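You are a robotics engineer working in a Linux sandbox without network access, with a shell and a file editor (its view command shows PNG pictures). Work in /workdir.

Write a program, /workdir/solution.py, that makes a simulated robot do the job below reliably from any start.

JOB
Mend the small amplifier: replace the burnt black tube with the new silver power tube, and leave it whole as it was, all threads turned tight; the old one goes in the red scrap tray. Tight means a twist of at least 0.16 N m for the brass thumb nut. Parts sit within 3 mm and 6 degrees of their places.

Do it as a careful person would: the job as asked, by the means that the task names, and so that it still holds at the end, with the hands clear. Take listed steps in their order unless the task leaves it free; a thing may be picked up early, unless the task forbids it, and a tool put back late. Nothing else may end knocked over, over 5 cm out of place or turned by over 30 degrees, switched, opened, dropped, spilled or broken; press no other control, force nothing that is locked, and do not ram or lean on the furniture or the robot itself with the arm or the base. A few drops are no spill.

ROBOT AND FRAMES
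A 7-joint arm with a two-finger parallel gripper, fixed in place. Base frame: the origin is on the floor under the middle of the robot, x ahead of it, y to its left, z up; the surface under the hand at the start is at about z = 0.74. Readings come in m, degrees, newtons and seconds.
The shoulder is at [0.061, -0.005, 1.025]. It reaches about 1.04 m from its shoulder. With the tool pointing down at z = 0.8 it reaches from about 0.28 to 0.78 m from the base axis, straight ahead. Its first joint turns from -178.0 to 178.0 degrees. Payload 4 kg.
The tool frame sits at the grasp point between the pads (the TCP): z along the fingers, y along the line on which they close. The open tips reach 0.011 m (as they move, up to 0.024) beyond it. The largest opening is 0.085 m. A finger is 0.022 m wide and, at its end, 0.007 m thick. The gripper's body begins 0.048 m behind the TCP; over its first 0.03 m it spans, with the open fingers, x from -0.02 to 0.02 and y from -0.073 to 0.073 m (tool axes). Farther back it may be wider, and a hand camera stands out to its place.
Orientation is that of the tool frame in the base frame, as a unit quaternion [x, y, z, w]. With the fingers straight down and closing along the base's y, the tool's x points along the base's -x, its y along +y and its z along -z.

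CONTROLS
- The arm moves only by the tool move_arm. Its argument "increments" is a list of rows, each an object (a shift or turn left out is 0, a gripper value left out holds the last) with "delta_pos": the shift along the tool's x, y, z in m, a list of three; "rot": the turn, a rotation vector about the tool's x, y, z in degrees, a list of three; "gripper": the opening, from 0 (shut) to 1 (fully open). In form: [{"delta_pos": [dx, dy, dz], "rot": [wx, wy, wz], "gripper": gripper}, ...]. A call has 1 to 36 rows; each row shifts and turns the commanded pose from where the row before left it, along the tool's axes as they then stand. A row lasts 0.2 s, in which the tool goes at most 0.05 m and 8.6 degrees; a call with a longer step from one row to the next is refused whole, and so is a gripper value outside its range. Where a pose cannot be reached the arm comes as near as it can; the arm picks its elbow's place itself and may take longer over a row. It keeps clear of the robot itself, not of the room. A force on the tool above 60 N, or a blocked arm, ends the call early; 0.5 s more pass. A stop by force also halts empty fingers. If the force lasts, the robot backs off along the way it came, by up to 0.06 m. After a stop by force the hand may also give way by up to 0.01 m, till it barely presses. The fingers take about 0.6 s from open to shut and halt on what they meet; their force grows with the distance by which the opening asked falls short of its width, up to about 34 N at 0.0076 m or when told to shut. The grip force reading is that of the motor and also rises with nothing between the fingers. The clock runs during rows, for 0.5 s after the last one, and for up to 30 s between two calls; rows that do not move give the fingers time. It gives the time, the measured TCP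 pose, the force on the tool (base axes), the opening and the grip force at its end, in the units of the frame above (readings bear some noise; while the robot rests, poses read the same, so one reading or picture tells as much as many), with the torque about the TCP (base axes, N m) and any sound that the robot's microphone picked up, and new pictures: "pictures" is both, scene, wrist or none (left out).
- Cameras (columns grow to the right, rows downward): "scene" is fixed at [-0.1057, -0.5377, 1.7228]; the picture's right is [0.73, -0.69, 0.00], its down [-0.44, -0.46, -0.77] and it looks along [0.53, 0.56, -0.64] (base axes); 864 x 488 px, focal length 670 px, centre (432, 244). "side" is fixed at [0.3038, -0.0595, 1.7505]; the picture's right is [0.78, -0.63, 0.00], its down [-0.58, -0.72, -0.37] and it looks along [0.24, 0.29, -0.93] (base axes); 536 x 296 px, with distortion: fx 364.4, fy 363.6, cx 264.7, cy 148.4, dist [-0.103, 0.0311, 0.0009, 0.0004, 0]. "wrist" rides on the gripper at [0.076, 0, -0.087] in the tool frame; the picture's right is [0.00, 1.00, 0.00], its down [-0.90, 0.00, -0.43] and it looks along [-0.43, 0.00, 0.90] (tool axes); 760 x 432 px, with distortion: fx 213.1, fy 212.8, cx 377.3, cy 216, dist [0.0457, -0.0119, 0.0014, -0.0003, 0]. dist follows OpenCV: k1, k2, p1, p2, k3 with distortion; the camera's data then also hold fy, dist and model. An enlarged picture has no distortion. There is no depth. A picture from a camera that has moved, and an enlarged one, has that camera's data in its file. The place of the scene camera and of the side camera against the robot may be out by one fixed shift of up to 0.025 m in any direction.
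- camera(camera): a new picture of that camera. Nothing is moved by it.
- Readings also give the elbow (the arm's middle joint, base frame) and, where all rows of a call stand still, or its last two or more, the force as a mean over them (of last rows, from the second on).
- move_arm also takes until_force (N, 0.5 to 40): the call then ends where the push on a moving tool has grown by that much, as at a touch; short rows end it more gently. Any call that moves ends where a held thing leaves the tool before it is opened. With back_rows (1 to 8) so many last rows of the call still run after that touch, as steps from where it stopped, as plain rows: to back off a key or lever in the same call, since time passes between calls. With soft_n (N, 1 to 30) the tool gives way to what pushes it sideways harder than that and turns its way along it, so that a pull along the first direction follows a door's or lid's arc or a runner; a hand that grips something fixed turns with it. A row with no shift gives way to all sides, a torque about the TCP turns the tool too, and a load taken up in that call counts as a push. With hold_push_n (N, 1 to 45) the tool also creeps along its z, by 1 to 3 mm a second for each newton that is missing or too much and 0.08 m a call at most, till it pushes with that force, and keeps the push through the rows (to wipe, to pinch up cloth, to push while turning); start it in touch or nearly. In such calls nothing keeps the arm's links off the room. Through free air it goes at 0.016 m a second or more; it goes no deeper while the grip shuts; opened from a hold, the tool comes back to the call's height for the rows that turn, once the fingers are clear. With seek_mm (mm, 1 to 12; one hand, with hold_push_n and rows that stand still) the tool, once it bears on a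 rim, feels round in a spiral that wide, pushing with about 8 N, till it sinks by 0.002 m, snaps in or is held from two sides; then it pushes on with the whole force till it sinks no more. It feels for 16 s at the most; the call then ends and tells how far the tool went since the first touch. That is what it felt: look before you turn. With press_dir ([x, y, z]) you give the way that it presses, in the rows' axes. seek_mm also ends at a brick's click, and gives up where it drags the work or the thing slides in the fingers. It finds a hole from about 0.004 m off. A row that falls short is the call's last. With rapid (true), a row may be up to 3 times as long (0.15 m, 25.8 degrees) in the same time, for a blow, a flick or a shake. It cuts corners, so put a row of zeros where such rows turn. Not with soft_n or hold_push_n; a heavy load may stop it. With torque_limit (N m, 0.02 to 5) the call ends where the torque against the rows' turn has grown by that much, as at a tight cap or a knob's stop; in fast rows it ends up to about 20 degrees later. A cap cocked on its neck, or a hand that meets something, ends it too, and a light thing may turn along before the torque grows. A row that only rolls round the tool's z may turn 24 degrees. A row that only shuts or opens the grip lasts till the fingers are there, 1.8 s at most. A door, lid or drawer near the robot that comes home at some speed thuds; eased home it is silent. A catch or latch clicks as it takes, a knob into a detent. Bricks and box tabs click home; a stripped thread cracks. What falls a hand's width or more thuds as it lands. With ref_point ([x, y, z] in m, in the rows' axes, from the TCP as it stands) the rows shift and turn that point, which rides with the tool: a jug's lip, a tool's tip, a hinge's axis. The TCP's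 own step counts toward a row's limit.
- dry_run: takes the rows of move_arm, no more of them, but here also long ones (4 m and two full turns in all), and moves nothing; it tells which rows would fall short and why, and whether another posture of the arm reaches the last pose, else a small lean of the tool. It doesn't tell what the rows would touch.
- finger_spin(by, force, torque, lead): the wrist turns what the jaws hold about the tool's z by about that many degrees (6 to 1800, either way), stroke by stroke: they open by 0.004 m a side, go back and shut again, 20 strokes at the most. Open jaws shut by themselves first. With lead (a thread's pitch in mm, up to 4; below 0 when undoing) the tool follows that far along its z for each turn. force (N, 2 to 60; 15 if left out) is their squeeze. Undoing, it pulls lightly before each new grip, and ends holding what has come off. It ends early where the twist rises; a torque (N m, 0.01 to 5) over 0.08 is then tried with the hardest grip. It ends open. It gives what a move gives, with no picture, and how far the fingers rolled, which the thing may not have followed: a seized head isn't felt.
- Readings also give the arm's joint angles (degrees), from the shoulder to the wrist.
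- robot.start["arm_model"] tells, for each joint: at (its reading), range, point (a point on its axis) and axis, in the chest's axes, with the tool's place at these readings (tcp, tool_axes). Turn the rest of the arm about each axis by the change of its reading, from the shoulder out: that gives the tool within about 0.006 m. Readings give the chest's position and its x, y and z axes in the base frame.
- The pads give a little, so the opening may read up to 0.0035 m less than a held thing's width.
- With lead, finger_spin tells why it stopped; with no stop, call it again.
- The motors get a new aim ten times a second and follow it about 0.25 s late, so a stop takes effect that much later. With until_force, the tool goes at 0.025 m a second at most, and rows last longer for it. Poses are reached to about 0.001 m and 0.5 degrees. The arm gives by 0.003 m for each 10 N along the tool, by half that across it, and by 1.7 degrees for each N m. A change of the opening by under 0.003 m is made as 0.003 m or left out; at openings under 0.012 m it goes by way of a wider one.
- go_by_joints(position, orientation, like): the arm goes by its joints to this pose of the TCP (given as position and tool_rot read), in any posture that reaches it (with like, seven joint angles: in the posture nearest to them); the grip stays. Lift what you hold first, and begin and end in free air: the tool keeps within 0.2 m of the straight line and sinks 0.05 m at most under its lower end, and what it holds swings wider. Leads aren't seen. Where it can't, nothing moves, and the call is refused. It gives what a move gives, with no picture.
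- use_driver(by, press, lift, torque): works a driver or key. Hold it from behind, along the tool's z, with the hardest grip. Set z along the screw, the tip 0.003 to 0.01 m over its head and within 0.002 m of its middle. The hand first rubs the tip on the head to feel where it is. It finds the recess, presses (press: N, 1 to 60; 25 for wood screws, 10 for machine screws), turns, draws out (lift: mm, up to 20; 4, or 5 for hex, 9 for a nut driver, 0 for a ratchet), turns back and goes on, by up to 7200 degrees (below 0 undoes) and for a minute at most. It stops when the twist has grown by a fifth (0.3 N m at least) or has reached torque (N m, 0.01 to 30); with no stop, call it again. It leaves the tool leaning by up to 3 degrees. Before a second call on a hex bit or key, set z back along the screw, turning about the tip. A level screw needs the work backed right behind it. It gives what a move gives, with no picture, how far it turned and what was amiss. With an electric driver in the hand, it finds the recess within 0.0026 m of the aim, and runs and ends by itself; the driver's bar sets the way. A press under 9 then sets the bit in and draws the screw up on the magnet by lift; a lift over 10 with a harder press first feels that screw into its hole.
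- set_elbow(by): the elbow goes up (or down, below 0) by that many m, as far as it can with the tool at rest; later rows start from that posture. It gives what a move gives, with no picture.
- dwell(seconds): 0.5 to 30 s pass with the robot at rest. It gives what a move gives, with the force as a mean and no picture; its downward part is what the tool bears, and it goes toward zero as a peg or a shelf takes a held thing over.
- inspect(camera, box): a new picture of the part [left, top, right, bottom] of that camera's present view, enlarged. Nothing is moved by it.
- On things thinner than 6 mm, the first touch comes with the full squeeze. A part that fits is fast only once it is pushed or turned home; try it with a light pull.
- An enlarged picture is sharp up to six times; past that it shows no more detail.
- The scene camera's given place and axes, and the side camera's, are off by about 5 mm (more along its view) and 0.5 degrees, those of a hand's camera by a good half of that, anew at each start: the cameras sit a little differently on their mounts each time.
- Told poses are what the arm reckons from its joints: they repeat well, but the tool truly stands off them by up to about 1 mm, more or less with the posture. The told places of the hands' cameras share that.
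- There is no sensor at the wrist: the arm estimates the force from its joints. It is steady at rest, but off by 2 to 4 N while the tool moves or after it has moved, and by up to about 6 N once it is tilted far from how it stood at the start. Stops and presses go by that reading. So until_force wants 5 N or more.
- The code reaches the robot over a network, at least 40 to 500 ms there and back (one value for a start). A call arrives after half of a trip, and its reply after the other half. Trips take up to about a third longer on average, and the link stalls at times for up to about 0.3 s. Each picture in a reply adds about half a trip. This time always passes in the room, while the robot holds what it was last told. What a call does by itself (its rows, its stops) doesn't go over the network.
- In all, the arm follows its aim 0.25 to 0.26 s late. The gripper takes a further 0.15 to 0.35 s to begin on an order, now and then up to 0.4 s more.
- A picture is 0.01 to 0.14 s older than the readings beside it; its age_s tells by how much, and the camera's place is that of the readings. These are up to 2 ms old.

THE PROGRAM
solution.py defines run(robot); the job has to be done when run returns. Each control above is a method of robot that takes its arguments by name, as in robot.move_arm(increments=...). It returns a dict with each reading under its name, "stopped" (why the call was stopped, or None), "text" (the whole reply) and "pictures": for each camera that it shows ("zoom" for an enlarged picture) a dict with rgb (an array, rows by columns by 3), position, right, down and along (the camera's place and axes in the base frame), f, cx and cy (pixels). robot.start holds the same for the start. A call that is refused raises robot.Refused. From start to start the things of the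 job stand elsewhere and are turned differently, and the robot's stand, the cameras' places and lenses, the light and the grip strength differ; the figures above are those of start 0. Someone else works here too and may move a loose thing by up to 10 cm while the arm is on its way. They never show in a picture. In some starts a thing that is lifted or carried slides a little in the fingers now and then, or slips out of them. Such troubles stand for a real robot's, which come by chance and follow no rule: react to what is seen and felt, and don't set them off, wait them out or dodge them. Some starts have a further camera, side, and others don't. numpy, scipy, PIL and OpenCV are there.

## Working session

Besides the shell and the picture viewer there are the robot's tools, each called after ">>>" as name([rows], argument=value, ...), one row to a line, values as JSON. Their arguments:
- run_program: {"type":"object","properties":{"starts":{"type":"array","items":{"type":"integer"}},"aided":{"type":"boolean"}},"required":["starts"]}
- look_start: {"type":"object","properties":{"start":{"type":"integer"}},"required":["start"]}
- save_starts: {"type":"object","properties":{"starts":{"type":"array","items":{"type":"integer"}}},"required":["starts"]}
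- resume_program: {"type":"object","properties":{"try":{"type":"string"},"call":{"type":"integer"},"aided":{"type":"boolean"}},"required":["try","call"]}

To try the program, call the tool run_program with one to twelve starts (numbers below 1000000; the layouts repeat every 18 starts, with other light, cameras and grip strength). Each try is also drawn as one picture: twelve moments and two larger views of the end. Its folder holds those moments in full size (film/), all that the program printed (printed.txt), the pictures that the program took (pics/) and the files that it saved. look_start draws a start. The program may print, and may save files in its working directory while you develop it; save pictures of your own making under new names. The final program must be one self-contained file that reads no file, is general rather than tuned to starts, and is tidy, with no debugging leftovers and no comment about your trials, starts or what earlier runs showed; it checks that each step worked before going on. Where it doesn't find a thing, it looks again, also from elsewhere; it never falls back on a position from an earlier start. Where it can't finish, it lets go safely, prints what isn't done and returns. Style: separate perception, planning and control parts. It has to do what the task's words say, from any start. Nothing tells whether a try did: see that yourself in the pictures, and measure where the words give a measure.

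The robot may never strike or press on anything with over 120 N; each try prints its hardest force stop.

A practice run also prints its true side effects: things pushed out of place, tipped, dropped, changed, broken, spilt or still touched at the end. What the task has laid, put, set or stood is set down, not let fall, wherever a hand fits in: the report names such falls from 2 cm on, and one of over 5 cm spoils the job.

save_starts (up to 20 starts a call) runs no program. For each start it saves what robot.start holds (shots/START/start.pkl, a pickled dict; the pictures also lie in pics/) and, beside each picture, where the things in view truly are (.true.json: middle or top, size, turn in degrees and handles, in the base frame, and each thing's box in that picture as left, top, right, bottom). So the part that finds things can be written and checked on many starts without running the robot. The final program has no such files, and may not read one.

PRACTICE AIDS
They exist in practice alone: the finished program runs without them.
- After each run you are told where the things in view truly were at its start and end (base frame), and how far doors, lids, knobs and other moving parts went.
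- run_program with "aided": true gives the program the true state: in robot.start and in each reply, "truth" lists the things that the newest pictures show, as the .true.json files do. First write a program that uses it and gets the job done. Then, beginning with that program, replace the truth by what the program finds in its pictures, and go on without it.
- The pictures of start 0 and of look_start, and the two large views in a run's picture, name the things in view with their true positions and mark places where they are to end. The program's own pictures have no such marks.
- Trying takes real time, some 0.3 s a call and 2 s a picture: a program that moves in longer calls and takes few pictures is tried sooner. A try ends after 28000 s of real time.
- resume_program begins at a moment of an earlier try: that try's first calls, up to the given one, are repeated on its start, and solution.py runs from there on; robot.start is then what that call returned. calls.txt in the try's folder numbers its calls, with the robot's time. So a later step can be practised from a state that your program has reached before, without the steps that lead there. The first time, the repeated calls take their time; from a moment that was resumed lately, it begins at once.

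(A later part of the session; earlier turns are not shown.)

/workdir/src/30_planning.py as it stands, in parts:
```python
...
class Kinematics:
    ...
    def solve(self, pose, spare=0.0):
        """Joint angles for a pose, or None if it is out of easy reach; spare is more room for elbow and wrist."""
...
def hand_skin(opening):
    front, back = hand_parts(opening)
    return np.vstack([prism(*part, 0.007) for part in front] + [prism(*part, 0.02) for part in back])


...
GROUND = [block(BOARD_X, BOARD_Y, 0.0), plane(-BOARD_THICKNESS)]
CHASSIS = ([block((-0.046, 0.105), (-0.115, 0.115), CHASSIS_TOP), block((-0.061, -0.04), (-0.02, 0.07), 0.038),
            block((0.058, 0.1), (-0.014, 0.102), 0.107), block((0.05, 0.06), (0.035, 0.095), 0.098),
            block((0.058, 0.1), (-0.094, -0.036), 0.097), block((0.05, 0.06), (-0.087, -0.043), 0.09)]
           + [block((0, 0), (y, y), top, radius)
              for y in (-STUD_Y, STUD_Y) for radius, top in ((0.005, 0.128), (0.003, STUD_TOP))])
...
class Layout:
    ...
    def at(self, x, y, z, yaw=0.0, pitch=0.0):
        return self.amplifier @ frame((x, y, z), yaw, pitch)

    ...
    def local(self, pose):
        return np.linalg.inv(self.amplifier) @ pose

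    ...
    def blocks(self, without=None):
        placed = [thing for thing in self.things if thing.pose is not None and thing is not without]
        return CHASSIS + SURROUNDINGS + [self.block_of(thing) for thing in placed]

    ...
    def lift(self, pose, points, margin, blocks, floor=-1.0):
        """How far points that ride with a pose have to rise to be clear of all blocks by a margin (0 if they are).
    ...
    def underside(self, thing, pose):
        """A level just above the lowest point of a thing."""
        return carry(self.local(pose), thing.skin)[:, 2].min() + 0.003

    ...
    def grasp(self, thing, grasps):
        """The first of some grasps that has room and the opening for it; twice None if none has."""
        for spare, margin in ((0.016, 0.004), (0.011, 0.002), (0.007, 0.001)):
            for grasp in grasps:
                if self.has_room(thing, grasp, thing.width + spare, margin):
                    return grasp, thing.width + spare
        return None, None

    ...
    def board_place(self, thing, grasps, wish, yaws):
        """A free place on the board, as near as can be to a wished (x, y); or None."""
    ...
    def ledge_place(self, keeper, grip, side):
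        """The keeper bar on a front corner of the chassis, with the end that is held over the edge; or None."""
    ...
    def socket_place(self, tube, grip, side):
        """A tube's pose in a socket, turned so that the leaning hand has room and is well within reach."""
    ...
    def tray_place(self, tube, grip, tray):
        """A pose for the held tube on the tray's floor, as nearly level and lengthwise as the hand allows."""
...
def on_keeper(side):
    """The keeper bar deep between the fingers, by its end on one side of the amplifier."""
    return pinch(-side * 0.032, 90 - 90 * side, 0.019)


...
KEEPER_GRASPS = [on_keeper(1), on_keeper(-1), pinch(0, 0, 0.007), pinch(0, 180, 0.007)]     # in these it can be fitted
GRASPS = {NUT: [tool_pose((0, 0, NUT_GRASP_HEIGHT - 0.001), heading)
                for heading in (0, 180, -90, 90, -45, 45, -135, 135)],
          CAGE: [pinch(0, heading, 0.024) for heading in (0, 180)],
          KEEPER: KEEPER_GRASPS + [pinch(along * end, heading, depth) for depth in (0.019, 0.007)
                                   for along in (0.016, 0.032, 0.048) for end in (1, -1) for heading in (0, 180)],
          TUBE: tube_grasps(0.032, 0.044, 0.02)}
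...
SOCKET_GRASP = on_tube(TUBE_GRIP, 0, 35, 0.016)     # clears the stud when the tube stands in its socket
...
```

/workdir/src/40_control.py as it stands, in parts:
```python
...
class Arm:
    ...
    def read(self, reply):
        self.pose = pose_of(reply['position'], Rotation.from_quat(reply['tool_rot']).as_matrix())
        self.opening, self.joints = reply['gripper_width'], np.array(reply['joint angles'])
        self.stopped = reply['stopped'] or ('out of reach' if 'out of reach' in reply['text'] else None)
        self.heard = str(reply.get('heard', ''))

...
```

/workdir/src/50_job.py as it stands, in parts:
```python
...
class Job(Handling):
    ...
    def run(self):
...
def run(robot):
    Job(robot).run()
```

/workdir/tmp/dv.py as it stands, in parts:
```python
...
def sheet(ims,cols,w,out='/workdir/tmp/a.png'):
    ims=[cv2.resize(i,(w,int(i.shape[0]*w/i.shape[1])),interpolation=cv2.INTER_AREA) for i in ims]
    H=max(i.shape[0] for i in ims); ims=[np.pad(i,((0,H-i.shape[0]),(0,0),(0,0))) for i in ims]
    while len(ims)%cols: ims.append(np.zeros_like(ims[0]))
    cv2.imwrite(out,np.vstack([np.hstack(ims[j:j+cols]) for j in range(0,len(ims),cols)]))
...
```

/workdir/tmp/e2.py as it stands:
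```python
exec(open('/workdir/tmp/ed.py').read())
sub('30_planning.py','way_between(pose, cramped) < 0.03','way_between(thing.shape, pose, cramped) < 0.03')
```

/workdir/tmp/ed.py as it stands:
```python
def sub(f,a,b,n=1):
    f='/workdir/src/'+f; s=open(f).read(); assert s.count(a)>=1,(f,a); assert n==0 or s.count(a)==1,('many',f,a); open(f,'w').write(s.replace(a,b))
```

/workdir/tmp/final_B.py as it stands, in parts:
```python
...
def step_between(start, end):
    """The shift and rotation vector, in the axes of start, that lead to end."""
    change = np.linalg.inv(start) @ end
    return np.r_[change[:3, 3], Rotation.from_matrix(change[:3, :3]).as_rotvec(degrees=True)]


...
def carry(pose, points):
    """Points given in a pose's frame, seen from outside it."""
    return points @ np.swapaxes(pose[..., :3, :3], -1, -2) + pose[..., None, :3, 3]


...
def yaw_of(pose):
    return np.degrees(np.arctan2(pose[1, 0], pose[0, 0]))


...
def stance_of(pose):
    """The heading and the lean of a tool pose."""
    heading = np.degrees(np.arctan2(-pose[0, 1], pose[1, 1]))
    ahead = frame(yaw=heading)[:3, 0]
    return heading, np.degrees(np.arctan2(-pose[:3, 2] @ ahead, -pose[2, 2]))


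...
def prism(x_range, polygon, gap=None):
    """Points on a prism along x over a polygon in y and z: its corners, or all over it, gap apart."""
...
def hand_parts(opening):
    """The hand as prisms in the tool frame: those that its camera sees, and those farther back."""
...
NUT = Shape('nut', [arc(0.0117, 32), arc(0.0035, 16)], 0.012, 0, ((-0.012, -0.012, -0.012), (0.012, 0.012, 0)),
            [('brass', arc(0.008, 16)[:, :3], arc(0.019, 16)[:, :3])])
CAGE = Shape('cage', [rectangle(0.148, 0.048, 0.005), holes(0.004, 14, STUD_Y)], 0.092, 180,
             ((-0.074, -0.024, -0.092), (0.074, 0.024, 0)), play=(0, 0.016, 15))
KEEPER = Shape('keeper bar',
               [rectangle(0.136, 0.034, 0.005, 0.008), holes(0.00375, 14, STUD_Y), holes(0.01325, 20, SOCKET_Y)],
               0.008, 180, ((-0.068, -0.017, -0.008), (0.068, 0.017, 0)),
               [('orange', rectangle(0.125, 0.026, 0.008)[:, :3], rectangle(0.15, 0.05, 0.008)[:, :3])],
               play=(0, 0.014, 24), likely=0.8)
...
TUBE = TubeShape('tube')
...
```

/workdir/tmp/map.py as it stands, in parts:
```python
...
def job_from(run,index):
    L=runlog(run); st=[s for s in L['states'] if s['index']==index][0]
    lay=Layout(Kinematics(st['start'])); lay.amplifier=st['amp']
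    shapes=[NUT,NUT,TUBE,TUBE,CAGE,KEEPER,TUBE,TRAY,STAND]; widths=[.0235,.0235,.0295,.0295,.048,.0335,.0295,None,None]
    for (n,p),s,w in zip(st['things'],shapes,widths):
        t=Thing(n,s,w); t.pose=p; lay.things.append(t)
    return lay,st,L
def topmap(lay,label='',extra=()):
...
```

>>> run_program(starts=[77,79,80], aided=true)

```text
start 77: the program ran to its end; ended at 583 s after 258 calls; force stops 0; side effects: none; picture: runs/035_start77/film.png
truly, at the start (base frame, m): tube cage middle [0.43, 0.324, 0.843], turned -45.0 degrees; silver power tube middle [0.393, 0.205, 0.763], turned 48.0 degrees; brass thumb nut middle [0.389, 0.365, 0.895], turned -45.0 degrees; brass thumb nut middle [0.471, 0.283, 0.895], turned -45.0 degrees; scrap top [0.588, 0.189, 0.751], turned -169.0 degrees
truly, at the end (base frame, m): tube keeper bar middle [0.336, 0.378, 0.801], turned -55.0 degrees; tube cage middle [0.217, 0.353, 0.793], turned -45.0 degrees; silver power tube middle [0.412, 0.342, 0.84], turned -45.0 degrees; silver power tube middle [0.448, 0.305, 0.84], turned -55.0 degrees; brass thumb nut middle [0.197, 0.374, 0.845], turned -30.0 degrees; brass thumb nut middle [0.236, 0.334, 0.845], turned -21.0 degrees; burnt black tube middle [0.586, 0.185, 0.766], turned -85.0 degrees; scrap top [0.588, 0.189, 0.751], turned -169.0 degrees; amplifier chassis middle [0.446, 0.339, 0.823], turned -45.0 degrees; blue job board middle [0.43, 0.31, 0.75], turned -45.0 degrees; red scrap tray middle [0.588, 0.189, 0.762], turned -169.0 degrees; amplifier leaflet middle [0.628, 0.507, 0.873], turned -45.0 degrees; fretboard oil bottle middle [0.2, 0.518, 0.78], turned -45.0 degrees; string cleaner bottle middle [0.25, 0.568, 0.782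], turned -45.0 degrees; fret wax bottle middle [0.147, 0.465, 0.766], turned -45.0 degrees; guitar polish bottle middle [0.303, 0.621, 0.79], turned -45.0 degrees
                                                                                                                                                                                                                                                                                                                                                                                                                                                                                                                                                                                                                                                                                                                                                                                                                                                                                                                                                                                                                                                                                                                                                                                                                                                                                                                                                                                                                                                                                                                                                                                                                                                                                                                                                                                                                                                                                                                                                                                                                                                                                                                                                                                                                                                                                                                            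                                                                                                                                                                                                         
SUMMARY [] ['pop@190', 'snap@257'] t 583.0 calls 258 burnt -1

start 79: the program ran to its end; ended at 520 s after 241 calls; force stops 0; side effects: none; picture: runs/035_start79/film.png
truly, at the start (base frame, m): tube cage middle [0.583, -0.125, 0.843], turned -90.0 degrees; silver power tube middle [0.468, -0.174, 0.763], turned 153.0 degrees; brass thumb nut middle [0.583, -0.067, 0.895], turned -90.0 degrees; brass thumb nut middle [0.583, -0.183, 0.895], turned -90.0 degrees; scrap top [0.587, -0.298, 0.751], turned 0.0 degrees; black foam pad middle [0.624, 0.421, 0.851]; fretboard oil bottle middle [0.558, 0.175, 0.78], turned -90.0 degrees; fret wax bottle middle [0.483, 0.175, 0.766], turned -90.0 degrees; string cleaner bottle middle [0.628, 0.175, 0.782], turned -90.0 degrees; guitar polish bottle middle [0.703, 0.175, 0.79], turned -90.0 degrees
truly, at the end (base frame, m): tube keeper bar middle [0.558, -0.019, 0.801], turned -100.0 degrees; tube cage middle [0.456, 0.046, 0.793], turned -90.0 degrees; silver power tube middle [0.583, -0.099, 0.84], turned -90.0 degrees; silver power tube middle [0.583, -0.151, 0.84], turned -120.0 degrees; brass thumb nut middle [0.456, 0.075, 0.845], turned -65.0 degrees; brass thumb nut middle [0.456, 0.019, 0.845], turned -52.0 degrees; burnt black tube middle [0.584, -0.294, 0.766], turned 97.0 degrees; scrap top [0.587, -0.298, 0.751], turned 0.0 degrees; amplifier chassis middle [0.606, -0.125, 0.823], turned -90.0 degrees; blue job board middle [0.573, -0.135, 0.75], turned -90.0 degrees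; red scrap tray middle [0.587, -0.298, 0.762], turned 0.0 degrees; amplifier leaflet middle [0.853, -0.135, 0.873], turned -90.0 degrees; fretboard oil bottle middle [0.558, 0.175, 0.78], turned -90.0 degrees; string cleaner bottle middle [0.628, 0.175, 0.782], turned -90.0 degrees; fret wax bottle middle [0.483, 0.175, 0.766], turned -90.0 degrees; guitar polish bottle middle [0.703, 0.175, 0.79], turned -90.0 degrees
                                                                                                                                                                                                                                                                                                                                                                                                                                                                                                                                                                                                                                                                                                                                                                                                                                                                                                                                                                                                                                                                                                                                                                                                                                                                                                                                                                                                                                                                                                                                                                                                                                                                                                                                                                                                                                                                                                                                                                                                                                                        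                                                                                                                                                                                                                                                                                                                                                                                                                                                                             
SUMMARY [] ['pop@190', 'snap@240'] t 520.3 calls 241 burnt -1

start 80: the program ran to its end; ended at 574 s after 244 calls; force stops 0; side effects: none; picture: runs/035_start80/film.png
truly, at the start (base frame, m): tube cage middle [0.583, -0.125, 0.843], turned -90.0 degrees; silver power tube middle [0.458, -0.285, 0.763], turned 28.0 degrees; brass thumb nut middle [0.583, -0.067, 0.895], turned -90.0 degrees; brass thumb nut middle [0.583, -0.183, 0.895], turned -90.0 degrees; scrap top [0.643, -0.335, 0.751], turned -90.0 degrees
truly, at the end (base frame, m): tube keeper bar middle [0.555, -0.02, 0.801], turned -100.0 degrees; tube cage middle [0.453, 0.044, 0.793], turned -90.0 degrees; silver power tube middle [0.583, -0.151, 0.84], turned -117.0 degrees; brass thumb nut middle [0.453, 0.071, 0.845], turned -65.0 degrees; brass thumb nut middle [0.453, 0.016, 0.845], turned -48.0 degrees; burnt black tube middle [0.646, -0.333, 0.767], turned 4.0 degrees; scrap top [0.643, -0.335, 0.751], turned -90.0 degrees; amplifier chassis middle [0.606, -0.125, 0.823], turned -90.0 degrees; blue job board middle [0.573, -0.135, 0.75], turned -90.0 degrees; red scrap tray middle [0.643, -0.335, 0.762], turned -90.0 degrees; amplifier leaflet middle [0.853, -0.135, 0.873], turned -90.0 degrees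; fretboard oil bottle middle [0.558, 0.175, 0.78], turned -90.0 degrees; string cleaner bottle middle [0.628, 0.175, 0.782], turned -90.0 degrees; fret wax bottle middle [0.483, 0.175, 0.766], turned -90.0 degrees; guitar polish bottle middle [0.703, 0.175, 0.79], turned -90.0 degrees; wooden care kit middle [0.548, -0.55, 0.755], turned -90.0 degrees
                                                                                                                                                                                                                                                                                                                                                                                                                                                                                                                                                                                                                                                                                                                                                                                                                                                                                                                                                                                                                                                                                                                                                                                                                                                                                                                                                                                                                                                                                                                                                                                                                                                                                                                                                                                                                                                                                                                                                                                                                                                                                                                             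                                                                                                                                                                                                                                                                                                                                                                                                        
SUMMARY [] ['pop@190', 'snap@243'] t 574.0 calls 244 burnt -1
```

```bash
cd /workdir && sed -n '/== 10/,$p' runs/035_start77/printed.txt | cut -c1-190 | grep -v '^ *$' | head -75; cat runs/033_start77/calls.txt | sed -n 195,300p | awk '{printf "%s:%s ", $1, $2} END {print ""}'
```

```text
== 10 fit the silver tube (after call 202)
  [203] move_arm 16  t=422 p=[-119.1  -57.2   67.4] h=-177.2 l=-1.6 w=45.1 F=[ 1.1 -1.9  1.5] Tz=-0.12 j=[ 24  31  -9 115   8  35   8]  
    <204> find_near tube s=1.13 [-140.   -54.    16.1] yaw 2.3 el -1.5 moved [-0.   5.2  0.   0.   0.  -0.6] TRUE d=[-0.7 -0.5 -2.9] yaw 133.0 tilt 92 cpu 0.7
    <204> find_near tube s=1.13 [-140.   -54.    16.1] yaw 2.3 el -1.5 moved [ 0.  0.  0.  0. -0. -0.] TRUE d=[-0.6 -0.5 -2.9] yaw 133.0 tilt 92 cpu 0.5
  [205] move_arm 4  t=425 p=[-119.7  -53.9   67.8] h=-177.7 l=-1.2 w=45.1 F=[ 1.8 -2.6  1.3] Tz=-0.1 j=[ 25  31  -8 116   8  34   6]  
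    <206> find_near tube s=1.14 [-140.2  -54.1   16.1] yaw 2.3 el -1.5 moved [-0.2 -0.   0.  -0.   0.   0. ] TRUE d=[-0.9 -0.5 -2.9] yaw 133.0 tilt 92 cpu 0.8
    <206> find_near tube s=1.14 [-140.2  -54.1   16.1] yaw 2.3 el -1.5 moved [-0. -0.  0. -0. -0. -0.] TRUE d=[-0.9 -0.5 -2.9] yaw 133.0 tilt 92 cpu 0.6
  [207] move_arm 1  t=428 p=[-119.8  -53.5   61.4] h=-177.7 l=-1.9 w=45.1 F=[ 2.8 -2.   1.1] Tz=-0.05 j=[ 26  32  -8 115   9  34   6]  
  [208] move_arm 1  t=428 p=[-119.7  -53.2   59.2] h=-177.7 l=-1.9 w=45.1 F=[ 2.6 -1.7  0.7] Tz=-0.05 j=[ 26  32  -8 115   9  33   6]  
  [209] move_arm 7 {'until_force': 9} t=430 p=[-120.   -53.2   27.5] h=-177.7 l=-1.9 w=45.1 F=[ 0.3 -1.9  1.1] Tz=-0.13 j=[ 27  36  -7 116  10  28   5]  
  [210] move_arm 1  t=431 p=[-120.   -53.2   27.4] h=-177.7 l=-1.8 w=45.1 F=[ 0.5 -1.9  1.1] Tz=-0.13 j=[ 27  36  -7 117  10  28   5]  
  [211] move_arm 1  t=433 p=[-119.7  -53.2   27.5] h=-177.7 l=-1.6 w=31.1 F=[ 0.7 -2.   1.5] Tz=-0.16 j=[ 26  36  -7 117  10  28   5]  
  [212] move_arm 3 {'until_force': 18} t=434 p=[-120.3  -53.2   37.6] h=-177.7 l=-1.5 w=31.1 F=[ 1.3 -2.1  0.5] Tz=-0.3 j=[ 26  35  -7 117   9  29   5]  
    <213> find_in_fingers tube s=0.85 [-140.1  -54.2   26.2] yaw 2.6 el -1.2 moved [ 0.3 -0.2  0.  -0.  -0.   0.2] TRUE d=[-0.8 -0.6 -2.6] yaw 133.0 tilt 92 cpu 0.6
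  [214] move_arm 24  t=470 p=[-104.9 -104.1   47. ] h=44.7 l=-0.4 w=31.1 F=[ 2.4 -2.6  1.2] Tz=-0.1 j=[ 43  36  26 114 -28  35 -88]  
    <215> find_in_fingers tube s=0.94 [-90.9 -90.   35.2] yaw -135.3 el -0.1 moved [-0.3  0.1  0.  -0.   0.  -0.2] TRUE d=[ 0.   0.2 -2. ] yaw -3.0 tilt 91 cpu 0.5
  [216] move_arm 1  t=472 p=[-103.1 -104.6   45.3] h=44.7 l=-0.5 w=31.1 F=[ 1.6 -2.9  0.6] Tz=-0.01 j=[ 43  37  26 113 -28  35 -88]  
  [217] move_arm 2 {'until_force': 8} t=473 p=[-103.3 -104.5   36.6] h=44.7 l=-0.4 w=31.1 F=[ 1.8 -2.6  1.3] Tz=-0.05 j=[ 42  38  25 113 -29  33 -88]  
  [218] move_arm 7 {'until_force': 5.5} t=475 p=[-103.3 -103.9   27.7] h=44.7 l=-0.4 w=31.1 F=[ 2.4 -2.9  2.7] Tz=-0.14 j=[ 42  39  24 114 -29  32 -87] STOP stopped in row 7: the force on th
  [219] move_arm 1  t=476 p=[-103.3 -103.9   27.7] h=44.7 l=-0.4 w=43.7 F=[ 2.6 -2.6  2. ] Tz=-0.15 j=[ 42  39  24 114 -29  32 -87]  
  [220] move_arm 2  t=477 p=[-103.9 -104.1   67.7] h=44.7 l=-0.5 w=43.7 F=[ 1.3 -2.7  0.4] Tz=-0.21 j=[ 44  34  28 113 -26  38 -90]  
    <221> find_near tube s=1.10 [-87.1 -92.   16. ] yaw -135.8 el 0.0 moved [-0.7  3.5  0.   0.   0.  -0.8] TRUE d=[ 0.2  0.6 -2.2] yaw -3.0 tilt 92 cpu 0.8
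    <221> find_near tube s=1.09 [-86.9 -91.8  16.1] yaw -135.7 el -1.5 moved [-0.3 -0.   0.   0.  -0.   0. ] TRUE d=[ 0.4  0.8 -2.9] yaw -3.0 tilt 92 cpu 0.6
  [222] move_arm 29  t=486 p=[-109.7 -114.2   66.7] h=-135.6 l=1.1 w=46.5 F=[ 1.8 -2.3  2. ] Tz=-0.1 j=[  7  35 -22 112  20  36  47]  
    <223> find_near tube s=1.17 [-86.6 -91.5  16.1] yaw -135.8 el -1.5 moved [-0.4  0.   0.  -0.   0.  -0. ] TRUE d=[ 0.7  1.  -2.9] yaw -3.0 tilt 92 cpu 0.7
    <223> find_near tube s=1.17 [-86.6 -91.5  16.1] yaw -135.8 el -1.5 moved [ 0.  0.  0. -0.  0. -0.] TRUE d=[ 0.7  1.  -2.9] yaw -3.0 tilt 92 cpu 0.6
  [224] move_arm 1  t=488 p=[-109.7 -114.5   61.3] h=-135.8 l=1.5 w=46.5 F=[ 1.  -2.6  1.7] Tz=-0.1 j=[  6  35 -22 112  20  35  47]  
  [225] move_arm 1  t=489 p=[-109.7 -114.4   60.4] h=-135.8 l=1.6 w=46.5 F=[ 1.  -2.9  1.6] Tz=-0.13 j=[  6  35 -22 112  20  34  47]  
  [226] move_arm 7 {'until_force': 9} t=491 p=[-109.2 -113.7   26.9] h=-135.6 l=1.5 w=46.5 F=[ 0.7 -1.9  1.3] Tz=-0.05 j=[  9  39 -19 113  22  29  45]  
  [227] move_arm 1  t=492 p=[-109.2 -113.9   27.3] h=-135.8 l=1.6 w=46.5 F=[ 0.6 -2.   1.3] Tz=-0.03 j=[  8  39 -19 113  22  29  45]  
  [228] move_arm 1  t=493 p=[-109.  -113.9   27.2] h=-135.8 l=1.6 w=28.7 F=[ 0.9 -1.8  1.5] Tz=-0.02 j=[  8  39 -19 113  22  29  45]  
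  [229] move_arm 3 {'until_force': 18} t=494 p=[-109.2 -114.    37.8] h=-135.8 l=1.6 w=28.7 F=[ 2.6 -2.5  0.6] Tz=-0.05 j=[  8  38 -20 113  22  31  45]  
    <230> find_in_fingers tube s=1.02 [-86.1 -91.5  26.6] yaw -135.6 el -1.5 moved [-0.5  0.1  0.  -0.   0.   0.1] TRUE d=[ 1.2  1.  -2.4] yaw -4.0 tilt 92 cpu 0.6
  [231] move_arm 32  t=532 p=[ 88.3 206.8  47.8] h=-135.4 l=0.2 w=28.7 F=[ 1.9 -1.3 -0.1] Tz=-0.16 j=[ 51  56 -22  68  21  59  14]  
    <232> find_in_fingers tube s=1.13 [110.6 228.4  34.7] yaw -134.9 el -0.1 moved [ 0.9  0.1 -1.1  0.  -0.   0.4] TRUE d=[ 1.1  0.2 -3.6] yaw -1.0 tilt 90 cpu 0.6
  [233] move_arm 1  t=534 p=[ 87.4 209.   46.4] h=-135.4 l=0.2 w=28.7 F=[ 1.6 -1.   0.4] Tz=-0.21 j=[ 51  56 -21  68  21  59  14]  
  [234] move_arm 2 {'until_force': 8} t=535 p=[ 87.6 208.9  37.4] h=-135.4 l=0.1 w=28.7 F=[ 1.5 -0.8  0.3] Tz=-0.1 j=[ 51  57 -21  68  21  58  14]  
  [235] move_arm 7 {'until_force': 5.5} t=537 p=[ 87.1 208.8  27.5] h=-135.4 l=0.2 w=28.7 F=[ 1.7 -1.8  2.8] Tz=-0.17 j=[ 51  57 -21  69  21  56  14] STOP stopped in row 7: the force on the 
  [236] move_arm 1  t=538 p=[ 87.1 208.8  27.5] h=-135.4 l=0.2 w=43.7 F=[ 1.7 -1.6  2.7] Tz=-0.16 j=[ 51  57 -21  69  21  56  14]  
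  [237] move_arm 2  t=539 p=[ 86.9 209.3  66.9] h=-135.4 l=0.0 w=43.7 F=[ 1.8 -0.4  0.7] Tz=-0.14 j=[ 51  54 -22  67  20  61  14]  
    <238> find_near tube s=1.10 [105.4 234.7  16. ] yaw -134.9 el 0.0 moved [-0.1 -6.6  0.   0.   0.   0.1] TRUE d=[ 0.2  0.8 -2.2] yaw -10.0 tilt 92 cpu 0.5
    <238> find_near tube s=1.10 [105.6 234.8  16.1] yaw -135.0 el -1.5 moved [-0.2  0.   0.   0.  -0.  -0.2] TRUE d=[ 0.3  1.  -2.9] yaw -10.0 tilt 92 cpu 0.4
  [239] move_arm 9  t=543 p=[ 73.9 202.5  68.7] h=-134.9 l=36.4 w=46.5 F=[ 0.8 -3.   1.7] Tz=-0.04 j=[ 27  48 -35 107  21   2  23]  
  [240] set_elbow 0 {'by': 0.3} t=548 p=[ 74.1 202.4  68.8] h=-134.9 l=36.4 w=46.5 F=[ 2.5 -1.7  1.6] Tz=0.15 j=[ 42  43 -10 108 -86  16 122]  
    <241> find_near tube s=1.24 [106.  235.1  16.1] yaw -134.9 el -1.5 moved [-0.5  0.2  0.  -0.   0.   0.1] TRUE d=[ 0.8  1.2 -2.9] yaw -10.0 tilt 92 cpu 0.7
    <241> find_near tube s=1.24 [106.1 235.1  16.1] yaw -134.9 el -1.5 moved [-0.  0.  0.  0.  0. -0.] TRUE d=[ 0.8  1.2 -2.9] yaw -10.0 tilt 92 cpu 0.5
  [242] move_arm 1  t=550 p=[ 74.1 203.   61.7] h=-134.8 l=36.3 w=46.5 F=[ 0.8 -1.6  1.4] Tz=0.07 j=[ 42  43 -12 108 -90  14 128]  
  [243] move_arm 1  t=551 p=[ 74.  203.2  59.8] h=-135.0 l=36.3 w=46.5 F=[ 1.4 -0.8  1.6] Tz=0.19 j=[ 42  44 -12 108 -91  14 129]  
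  [244] move_arm 7 {'until_force': 9} t=553 p=[ 74.  203.   27.8] h=-135.0 l=36.3 w=46.5 F=[ 2.8 -1.9  0.8] Tz=0.19 j=[  44   48   -8  108 -105   17  143]  
  [245] move_arm 1  t=554 p=[ 74.2 203.   28.1] h=-135.0 l=36.3 w=46.5 F=[ 2.7 -1.9  1. ] Tz=0.2 j=[  44   48   -8  108 -105   17  143]  
  [246] move_arm 1  t=556 p=[ 74.3 203.   28.3] h=-134.9 l=36.8 w=28.7 F=[ 2.5 -2.6  3.1] Tz=0.19 j=[  44   48   -8  108 -106   17  144]  
  [247] move_arm 3 {'until_force': 18} t=557 p=[ 73.6 203.7  38.6] h=-134.9 l=36.8 w=28.7 F=[ 2.1 -3.1  2.1] Tz=0.05 j=[  43   46   -9  108 -102   16  140]  
    <248> find_in_fingers tube s=1.23 [105.6 235.7  27. ] yaw -134.5 el -2.1 moved [ 0.1 -0.   0.  -0.   0.   0.4] TRUE d=[ 1.2  1.  -2.2] yaw -9.0 tilt 92 cpu 0.5
  [249] move_arm 33  t=566 p=[  0.4 -39.1 219.3] h=89.9 l=-55.0 w=28.7 F=[ 0.4 -2.2  1.1] Tz=-0.27 j=[ 27  51  32  72 -59 109 -36]  
    <250> find_in_fingers tube s=0.97 [  0.1 -26.1 174.4] yaw 22.9 el 89.5 moved [-0.1  0.1  0.  -0.  -0.  -0.4] TRUE d=[-0.8  1.5 -2.3] yaw -55.0 tilt 1 cpu 0.6
  [251] move_arm 1  t=568 p=[  0.4 -39.1 219. ] h=89.8 l=-55.3 w=28.7 F=[ 1.4 -2.4  1.4] Tz=-0.3 j=[ 26  51  29  72 -58 108 -36]  
  [252] move_arm 17 {'until_force': 8} t=572 p=[  0.2 -39.3 138.2] h=89.8 l=-55.3 w=28.7 F=[ 1.6 -1.6  2.1] Tz=-0.18 j=[ 23  57  23  74 -57  99 -30]  
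  [253] move_arm 1  t=573 p=[ -0.1 -39.5 135.3] h=89.8 l=-55.3 w=28.7 F=[ 1.3 -2.1  1.3] Tz=-0.25 j=[ 23  57  23  75 -57  99 -30]  
  [254] move_arm 1  t=574 p=[  0.1 -39.3 134.2] h=90.4 l=-55.2 w=28.7 F=[ 1.9 -1.7  1.5] Tz=-0.18 j=[ 23  57  23  74 -56  99 -30]  
  [255] move_arm 1  t=574 p=[  0.2 -38.9 132.2] h=89.8 l=-55.2 w=28.7 F=[ 1.9 -1.4  1.5] Tz=-0.17 j=[ 23  57  23  75 -57  99 -30]  
  [256] move_arm 13 {'until_force': 6} t=578 p=[  0.2 -38.4 110.3] h=90.1 l=-55.3 w=28.7 F=[ 0.4 -0.6  3.6] Tz=-0.05 j=[ 23  60  24  75 -58  98 -28] STOP stopped in row 13: the force on the 
  [257] move_arm 25 {'until_force': 26} t=582 p=[ -0.1 -38.2 108.9] h=90.3 l=-55.5 w=28.3 F=[-1.7 -0.1  4.7] Tz=0.0 j=[ 23  60  23  75 -57  98 -28] STOP stopped in row 16: the force on the t
  [258] move_arm 1  t=583 p=[  0.6 -39.  108.4] h=90.0 l=-55.1 w=40.3 F=[ 0.3 -1.7  3. ] Tz=-0.26 j=[ 23  60  23  75 -57  97 -28]  
SUMMARY [] ['pop@190', 'snap@257'] t 583.0 calls 258 burnt -1
195:395.0 196:396.3 197:397.9 198:400.1 199:401.1 200:402.1 201:405.9 202:406.1 203:410.9 204:411.1 205:413.6 206:413.8 207:415.3 208:416.1 209:417.3 210:418.9 211:420.5 212:420.6 213:422.2 214:423.1 215:424.3 216:426.0 217:427.7 218:427.9 219:429.5 220:430.3 221:432.4 222:433.3 223:435.2 224:436.5 225:436.6 226:472.1 227:472.3 228:473.6 229:474.6 230:476.7 231:478.0 232:479.1 233:479.2 234:486.7 235:486.9 236:488.6 237:489.4 238:491.4 239:492.3 240:494.0 241:495.3 242:495.4 243:528.3 244:528.5 245:529.7 246:530.8 247:533.2 248:534.4 249:535.5 250:535.6 251:538.0 252:538.1 253:539.7 254:540.6 255:542.6 256:543.5 257:545.4 258:546.7 259:546.8 260:583.9 261:584.1 262:585.5 263:586.5 264:588.6 265:589.8 266:590.8 267:591.0 268:594.1 269:594.3 270:596.0 271:596.9 272:598.9 273:599.8 274:601.5 275:602.8 276:602.9 277:610.7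 278:610.9 279:612.3 280:616.3 281:617.2 282:618.0 283:618.9 284:621.6 285:626.1 286:627.5 287:635.9 288:636.0 289:638.5 290:639.3 291:641.4 292:642.2 293:644.1 294:645.4 295:645.5 296:650.5 297:650.7 298:651.0 299:653.9 300:654.1 
```

```bash
cd /workdir && sed -n 204,226p runs/033_start77/calls.txt | cut -c1-200; ls runs/033_start77 runs/033_start77/pics | head -80 | tr '\n' ' '; sed -n '/== 3/,/== 4/p' runs/035_start77/printed.txt | cut -c1-200 | head
```

```text
204 411.1 s inspect
205 413.6 s move_arm
206 413.8 s inspect
207 415.3 s move_arm
208 416.1 s move_arm
209 417.3 s move_arm
210 418.9 s dwell
211 420.5 s move_arm
212 420.6 s inspect
213 422.2 s move_arm
214 423.1 s move_arm
215 424.3 s move_arm
216 426.0 s dwell
217 427.7 s move_arm
218 427.9 s inspect
219 429.5 s move_arm
220 430.3 s move_arm
221 432.4 s move_arm
222 433.3 s move_arm
223 435.2 s move_arm
224 436.5 s move_arm
225 436.6 s inspect
226 472.1 s move_arm
runs/033_start77: calls.txt film film.png pics printed.txt solution.py  runs/033_start77/pics: 000_scene.json 000_scene.png 000_side.json 000_side.png 000_wrist.json 000_wrist.png 003_wrist.json 003_wrist.png 004_zoom.json 004_zoom.png 007_zoom.json 007_zoom.png 009_zoom.json 009_zoom.png 012_zoom.json 012_zoom.png 014_zoom.json 014_zoom.png 017_zoom.json 017_zoom.png 019_zoom.json 019_zoom.png 022_zoom.json 022_zoom.png 024_zoom.json 024_zoom.png 098_zoom.json 098_zoom.png 105_zoom.json 105_zoom.png 172_zoom.json 172_zoom.png 178_zoom.json 178_zoom.png 181_zoom.json 181_zoom.png 188_zoom.json 188_zoom.png 191_zoom.json 191_zoom.png 197_zoom.json 197_zoom.png 199_zoom.json 199_zoom.png 201_zoom.json 201_zoom.png 209_zoom.json 209_zoom.png 211_zoom.json 211_zoom.png 218_zoom.json 218_zoom.png 228_zoom.json 228_zoom.png 229_zoom.json 229_zoom.png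 231_zoom.json 231_zoom.png 238_zoom.json 238_zoom.png 240_zoom.json 240_zoom.png 243_zoom.json 243_zoom.png 249_zoom.json 249_zoom.png 255_zoom.json 255_zoom.png 263_zoom.json 263_zoom.png 266_zoom.json == 3 keep the silver tube from rolling off (after call 19)
== 4 take off the left nut (after call 19)
```

```bash
cd /workdir && cat > tmp/m77.py <<'EOF'
import sys; sys.argv=sys.argv[:1]
exec(open('/workdir/tmp/map.py').read())
lay,st,L=job_from('035_start77',10)
new=lay.things[6]; new.pose=lay.at(-0.140,-0.054,0.0161,2.3,1.5)
print('stand',lay.things[8].pose is not None and lay.local(lay.things[8].pose)[:3,3]*1000, 'tray',lay.local(lay.things[7].pose)[:3,3]*1000)
for g in GRASPS[TUBE][:6]:
    tool=new.pose@g
    print(lay.local(tool)[:3,3]*1000, round(stance_of(lay.local(tool))[0]), [round(1000*lay.lift(tool,hand_skin(0.045),m,GROUND+lay.blocks(without=new),lay.underside(new,new.pose)),1) for m in (0.004,0.002,0.001)], lay.kinematics.solve(tool))
im=topmap(lay,'77',[(carry(lay.local(new.pose@GRASPS[TUBE][3]),hand_skin(0.045)),(0,160,0))])
z=cv2.imread('/workdir/runs/033_start77/pics/209_zoom.png'); z2=cv2.imread('/workdir/runs/033_start77/pics/211_zoom.png'); z3=cv2.imread('/workdir/runs/033_start77/pics/218_zoom.png')
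sheet([im,z,z2,z3],2,700)
EOF
python3 tmp/m77.py
```

```text
stand [ -90.03 -189.37   14.  ] tray [  16.78 -207.46   30.  ]
[-107.72  -52.7    27.26] 2 [0.0, 0.0, 0.0] None
[-107.72  -52.7    27.26] -178 [np.float64(27.4), 0.0, 0.0] [ 32.53  37.19   0.   115.23   0.8   29.03  14.04]
[-95.74 -52.22  26.94] 2 [0.0, 0.0, 0.0] None
[-95.74 -52.22  26.94] -178 [np.float64(9.0), 0.0, 0.0] [ 32.95  38.06   0.   113.     0.74  30.4   13.67]
[-119.71  -53.19   27.57] 2 [0.0, 0.0, 0.0] None
[-119.71  -53.19   27.57] -178 [0.0, 0.0, 0.0] [ 32.08  36.35   0.   117.43   0.86  27.67  14.42]
```

View /workdir/tmp/a.png

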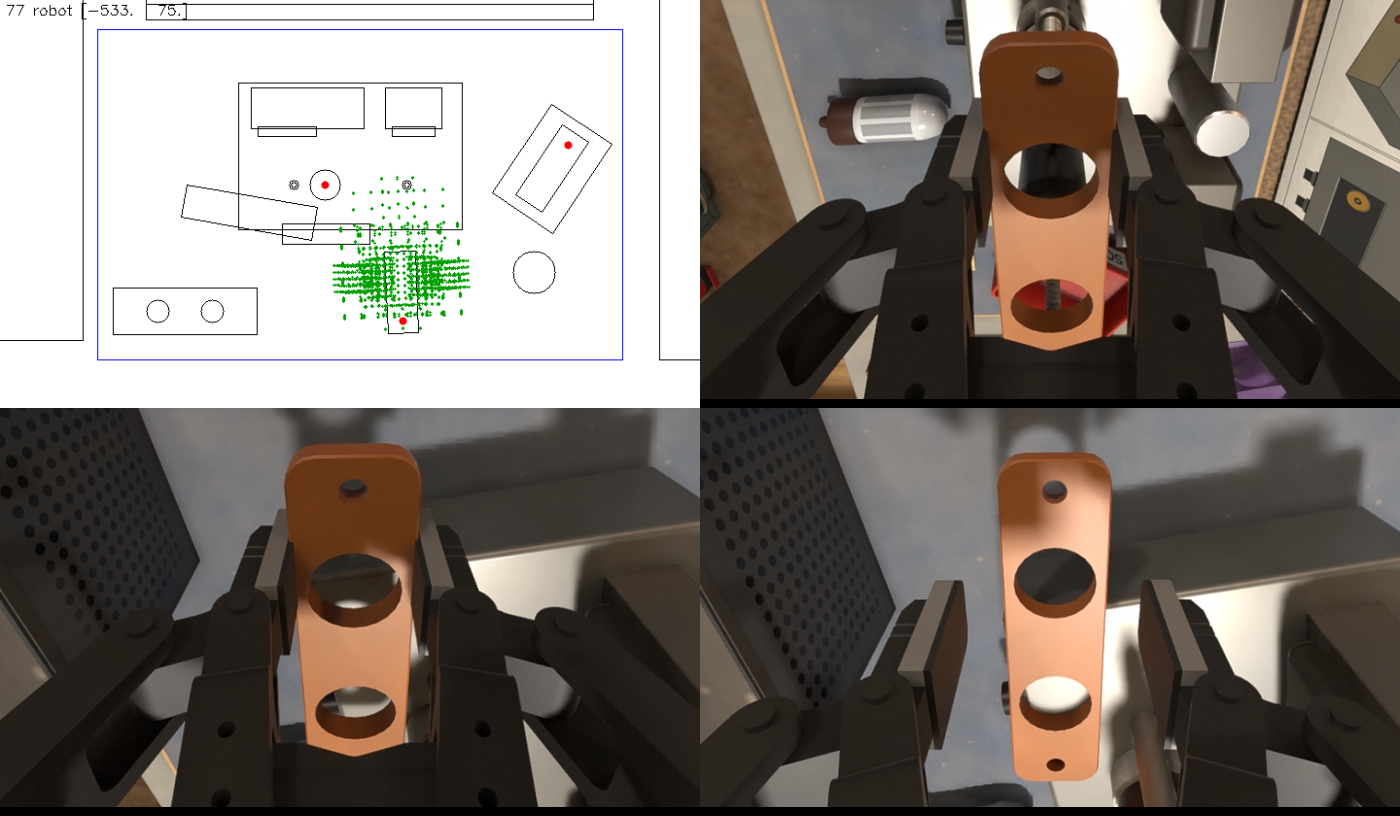

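```bash
cd /workdir && grep -n "def hand_parts" -A32 src/*.py | cut -d- -f3- | cut -c1-140; grep -n "def prism" -A14 src/*.py | cut -d- -f3-; grep -n "STUD_TOP\b.*=\|CHASSIS_TOP.*=" src/00_head.py src/10_shapes.py
```

```text
src/00_head.py:128:def hand_parts(opening):
    """The hand as prisms in the tool frame: those that its camera sees, and those farther back."""
    swing = 0.0376 - (FULL_OPENING - opening) / 2
    y, z = opening / 2, np.sqrt(0.0571 ** 2 - swing ** 2) - 0.032     # the inner corner of a finger tip
    finger = [(0.011, oblong((y, y + 0.0075), (z - 0.0375, z))),
              (0.008, [(y + 0.0075, z - 0.008), (y + 0.014, z - 0.012), (y + 0.016, z - 0.03), (y + 0.0075, z - 0.03)]),
              (0.0135, [(y + 0.002, z - 0.03), (y + 0.016, z - 0.03), (y + 0.032, z - 0.047), (y + 0.03, z - 0.057),
                        (y + 0.002, z - 0.05)]),
              (0.0195, [(y + 0.002, z - 0.04), (y + 0.013, z - 0.04), (0.022, -0.08), (0.007, -0.075)]),
              (0.0135, [(y + 0.02, z - 0.05), (y + 0.032, z - 0.047), (0.069, -0.065 - swing / 2), (0.045, -0.09),
                        (0.03, -0.085)])]
    front = [((-half, half), np.array(polygon) * (side, 1)) for half, polygon in finger for side in (-1, 1)]
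    front.append(((-0.03, 0.03), oblong((-0.038, 0.038), (-0.1, -0.057))))
    back = [((-0.042, 0.042), oblong((-0.042, 0.042), (-0.2, -0.09))),
            ((-0.045, 0.045), oblong((-0.06, 0.06), (-0.36, -0.2))),
            ((0.06, 0.1), oblong((-0.016, 0.016), (-0.135, -0.08))),
            ((0.035, 0.085), oblong((-0.046, 0.046), (-0.175, -0.135))),
            ((-0.055, -0.035), oblong((-0.018, 0.018), (-0.125, -0.085)))]
    return front, back

src/00_head.py:110:def prism(x_range, polygon, gap=None):
    """Points on a prism along x over a polygon in y and z: its corners, or all over it, gap apart."""
    polygon = np.array(polygon, float)
    if gap is None:
        return np.array([(x, *corner) for x in x_range for corner in polygon])
    rim = np.vstack([np.linspace(a, b, int(np.linalg.norm(b - a) / gap) + 1, endpoint=False)
                     for a, b in zip(polygon, np.roll(polygon, -1, axis=0))])
    middle = polygon.mean(axis=0)
    shares = np.arange(0, 1, 2 * gap / np.ptp(polygon, axis=0).min())[1:]
    ends = [(x, *point) for x in x_range for share in shares for point in middle + share * (rim[::2] - middle)]
    sides = [(x, *point) for x in np.linspace(*x_range, int(np.ptp(x_range) / gap) + 2) for point in rim]
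    return np.array(sides + ends)


def oblong(y_range, z_range):
src/00_head.py:26:CHASSIS_TOP, SOCKET_TOP, KEEPER_TOP, CAGE_TOP, STUD_TOP, NUT_TOP = 0.05, 0.064, 0.136, 0.142, 0.153, 0.154
```

```bash
cd /workdir && cp -r src tmp/src_before_skin && cat > tmp/p1.py <<'EOF'
import sys; argv=sys.argv; sys.argv=sys.argv[:1]
exec(open('/workdir/tmp/map.py').read())
import cProfile,pstats
lay,st,L=job_from('035_start77',10)
new=lay.things[6]; new.pose=lay.at(-0.140,-0.054,0.0161,2.3,1.5)
print(len(hand_skin(0.045)))
for g in GRASPS[TUBE][1:6:2]:
    tool=new.pose@g
    print(lay.local(tool)[:3,3]*1000, [round(1000*float(lay.lift(tool,hand_skin(0.045),m,GROUND+lay.blocks(without=new),lay.underside(new,new.pose))),1) for m in (0.004,0.002,0.001)])
YAWS=(180, -135, 135, -150, 150, -120, 120, -90, 90, -45, 45, 0)
lay,st,L=job_from('035_start79',10); new=lay.things[6]
cProfile.run('p=lay.board_place(new,[SOCKET_GRASP,GRASPS[TUBE][0]],(-.09,-.12),YAWS)','/tmp/prof'); print(lay.local(p)[:3,3],yaw_of(lay.local(p)))
pstats.Stats('/tmp/prof').sort_stats('cumtime').print_stats(12)
EOF
python3 tmp/p1.py | cut -c1-140 | grep -v '^$'; grep -n "prism(\|hand_skin\|hand_parts" src/*.py | cut -c1-170
```

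```text
2250
[-107.72  -52.7    27.26] [27.4, 0.0, 0.0]
[-95.74 -52.22  26.94] [9.0, 0.0, 0.0]
[-119.71  -53.19   27.57] [0.0, 0.0, 0.0]
[-0.11 -0.11  0.02] -135.0
Sun Dec 27 12:12:06 2026    /tmp/prof
         2561703 function calls in 14.100 seconds
   Ordered by: cumulative time
   List reduced from 152 to 12 due to restriction <12>
   ncalls  tottime  percall  cumtime  percall filename:lineno(function)
        1    0.000    0.000   14.100   14.100 {built-in method builtins.exec}
        1    0.001    0.001   14.099   14.099 <string>:1(<module>)
        1    0.111    0.111   14.099   14.099 /workdir/src/30_planning.py:286(board_place)
     1803    0.037    0.000   12.696    0.007 /workdir/src/30_planning.py:277(is_free)
     2018    0.796    0.000    8.538    0.004 /workdir/src/30_planning.py:164(lift)
    66594    3.817    0.000    6.395    0.000 /workdir/src/30_planning.py:99(distance)
     1803    0.034    0.000    2.964    0.002 /workdir/src/30_planning.py:154(blocks)
    14424    0.358    0.000    2.930    0.000 /workdir/src/30_planning.py:145(block_of)
      433    0.004    0.000    2.381    0.005 /workdir/src/30_planning.py:283(<genexpr>)
      216    0.001    0.000    2.381    0.011 {built-in method builtins.all}
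      217    0.004    0.000    2.378    0.011 /workdir/src/30_planning.py:257(fits)
src/00_head.py:110:def prism(x_range, polygon, gap=None):
src/00_head.py:128:def hand_parts(opening):
src/10_shapes.py:60:        return prism(x, oblong(y, z), 0.007) if self.period else cylinder(x[1], z)
src/20_vision.py:107:        for part in hand_parts(opening)[0]:
src/20_vision.py:108:            self.hide(carry(tool, prism(*part)))
src/30_planning.py:86:def hand_skin(opening):
src/30_planning.py:87:    front, back = hand_parts(opening)
src/30_planning.py:88:    return np.vstack([prism(*part, 0.007) for part in front] + [prism(*part, 0.02) for part in back])
src/30_planning.py:260:                and not self.lift(tool, hand_skin(round(opening, 3)), margin, blocks, floor)
src/30_planning.py:338:                        and not self.lift(tool, hand_skin(opening), margin / 8, walls)
src/50_job.py:54:        points = [hand_skin(round(width, 3)) for width in (self.arm.opening, opening) if width is not None]
```

```bash
cd /workdir && cat > tmp/p2.py <<'EOF'
import sys; argv=sys.argv; sys.argv=sys.argv[:1]
exec(open('/workdir/tmp/map.py').read())
lay,st,L=job_from('035_start77',10)
def skin(gf,gb,gw,op=0.045):
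    f,b=hand_parts(op); return np.vstack([prism(*p,gf) for p in f]+[prism(*p,gw if i==1 else gb) for i,p in enumerate(b)])
S={'old':skin(.007,.02,.02),'7/7/20':skin(.007,.007,.02),'7/10/10':skin(.007,.01,.01),'7/7/7':skin(.007,.007,.007),'7/5/20':skin(.007,.005,.02)}; ref=skin(.002,.002,.01)
print({k:len(v) for k,v in S.items()},len(ref))
studs=CHASSIS[-4:]; rng=np.random.default_rng(0); n=0; bad={k:[0,0,0] for k in S}
G=GRASPS[TUBE]+[SOCKET_GRASP]*6
for _ in range(9000):
    p=lay.at(rng.uniform(-.17,.1),rng.uniform(-.25,.25),.016,rng.uniform(-180,180)); tool=p@G[rng.integers(len(G))]
    if lay.lift(p,TUBE.skin(),0,CHASSIS) or lay.lift(tool,S['old'],.001,CHASSIS[:-4]): continue
    if not lay.lift(tool,S['7/7/7'],.012,studs) or not lay.lift(tool,ref,0,studs): continue
    n+=1
    for k,v in S.items():
        for i,m in enumerate((.004,.002,.001)): bad[k][i]+=not lay.lift(tool,v,m,studs)
print(n,bad)
EOF
python3 tmp/p2.py
```

```text
{'old': 2250, '7/7/20': 3882, '7/10/10': 3666, '7/7/7': 5446, '7/5/20': 5602} 40214
57 {'old': [10, 19, 24], '7/7/20': [0, 0, 0], '7/10/10': [0, 2, 6], '7/7/7': [0, 0, 0], '7/5/20': [0, 0, 0]}
```

```bash
cd /workdir && cat > tmp/e3.py <<'EOF'
exec(open('/workdir/tmp/ed.py').read())
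sub('30_planning.py','''    front, back = hand_parts(opening)
    return np.vstack([prism(*part, 0.007) for part in front] + [prism(*part, 0.02) for part in back])
''','''    """Points all over the hand, so close together that a stud cannot pass between them."""
    return np.vstack([prism(*part, 0.007) for parts in hand_parts(opening) for part in parts])
''')
EOF
python3 tmp/e3.py
cat > tmp/p3.py <<'EOF'
import sys; argv=sys.argv; sys.argv=sys.argv[:1]
exec(open('/workdir/tmp/map.py').read())
import os
from multiprocessing import Pool
new_skin=hand_skin
@functools.lru_cache(maxsize=64)
def old_skin(op):
    f,b=hand_parts(op); return np.vstack([prism(*p,.007) for p in f]+[prism(*p,.02) for p in b])
def full(layout):
    for d in sorted(glob.glob('/workdir/runs/0[123]*_start*'),reverse=True):
        n=int(d.split('start')[1]); r=int(d.split('/')[-1][:3])
        if n%18!=layout or r<20: continue
        try:
            lay,st,L=job_from(d.split('/')[-1],14)
            if len(lay.things)==9 and L['states'][0]['index']==0: return d.split('/')[-1]
        except Exception as e: pass
def idx(lay,t,gs):
    g,o=lay.grasp(t,gs)
    return None if g is None else ([i for i,x in enumerate(gs) if x is g][0],round((o-t.width)*1000))
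def decide(run):
    out={}
    lay,st,L=job_from(run,6); out['cage']=idx(lay,lay.things[4],GRASPS[CAGE])
    lay,st,L=job_from(run,8); k=lay.things[5]
    for side in (1,-1):
        gs=[on_keeper(side),*GRASPS[KEEPER]]; out[f'keeper{side}']=i=idx(lay,k,gs)
        p=lay.ledge_place(k,np.linalg.inv(gs[i[0]]),side) if i else None
        out[f'ledge{side}']=None if p is None else round(yaw_of(lay.local(p)))
    lay,st,L=job_from(run,9); b=st['plain']['burnt_side']; tube=lay.things[2 if b==1 else 3]
    try: out['pull']=round(stance_of(lay.local(lay.socket_place(tube,np.linalg.inv(SOCKET_GRASP),b)@SOCKET_GRASP))[0])
    except Trouble: out['pull']='NONE'
    tube.pose=None
    try: out['tray']=np.rint(step_between(lay.things[7].pose,lay.tray_place(tube,np.linalg.inv(SOCKET_GRASP),lay.things[7]))*[1e3,1e3,1e3,1,1,1]).astype(int).tolist()
    except Trouble: out['tray']='NONE'
    lay,st,L=job_from(run,11); out['keeperback']=idx(lay,lay.things[5],KEEPER_GRASPS)
    lay,st,L=job_from(run,12); out['cageback']=idx(lay,lay.things[4],GRASPS[CAGE])
    lay,st,L=job_from(run,13); out['nutR']=idx(lay,lay.things[1],GRASPS[NUT])
    lay,st,L=job_from(run,14); out['nutL']=idx(lay,lay.things[0],GRASPS[NUT])
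    return out
def one(s):
    global hand_skin
    run=full(s)
    if run is None: return f'{s} none'
    hand_skin=old_skin; a=decide(run); hand_skin=new_skin; b=decide(run)
    return f'{s} {run} pull {b["pull"]} '+str({k:(a[k],b[k]) for k in a if a[k]!=b[k]})+(' '+str(b) if s==0 else '')
if __name__=='__main__':
    for o in Pool(2).imap(one,range(18)): print(o,flush=True)
EOF
time python3 tmp/p3.py
```

```text
0 023_start54 pull 90 {} {'cage': (0, 16), 'keeper1': (0, 16), 'ledge1': -100, 'keeper-1': (0, 16), 'ledge-1': -80, 'pull': 90, 'tray': [-29, 0, -10, 0, -8, 0], 'keeperback': (0, 16), 'cageback': (0, 16), 'nutR': (0, 16), 'nutL': (0, 16)}
1 025_start55 pull 75 {'tray': ([-29, 0, -10, 0, -8, 0], [-34, 0, -10, 0, -8, 0])}
2 023_start56 pull 90 {}
3 025_start57 pull 90 {}
4 025_start58 pull 85 {}
5 025_start41 pull 90 {}
6 020_start42 pull 90 {}
7 020_start43 pull 90 {}
8 020_start44 pull 90 {}
9 020_start45 pull 90 {'tray': ([-29, 0, -10, 0, -8, 0], [29, 0, -10, 13, 0, 180])}
10 020_start28 pull 90 {}
11 none
12 020_start48 pull 90 {}
13 none
14 023_start50 pull 85 {}
15 025_start51 pull 90 {'tray': ([-29, 0, -10, 0, -8, 0], [-34, 0, -10, 0, -8, 0])}
16 020_start34 pull 90 {}
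17 025_start53 pull 90 {}
real	0m6.464s
user	0m11.025s
sys	0m0.407s
```

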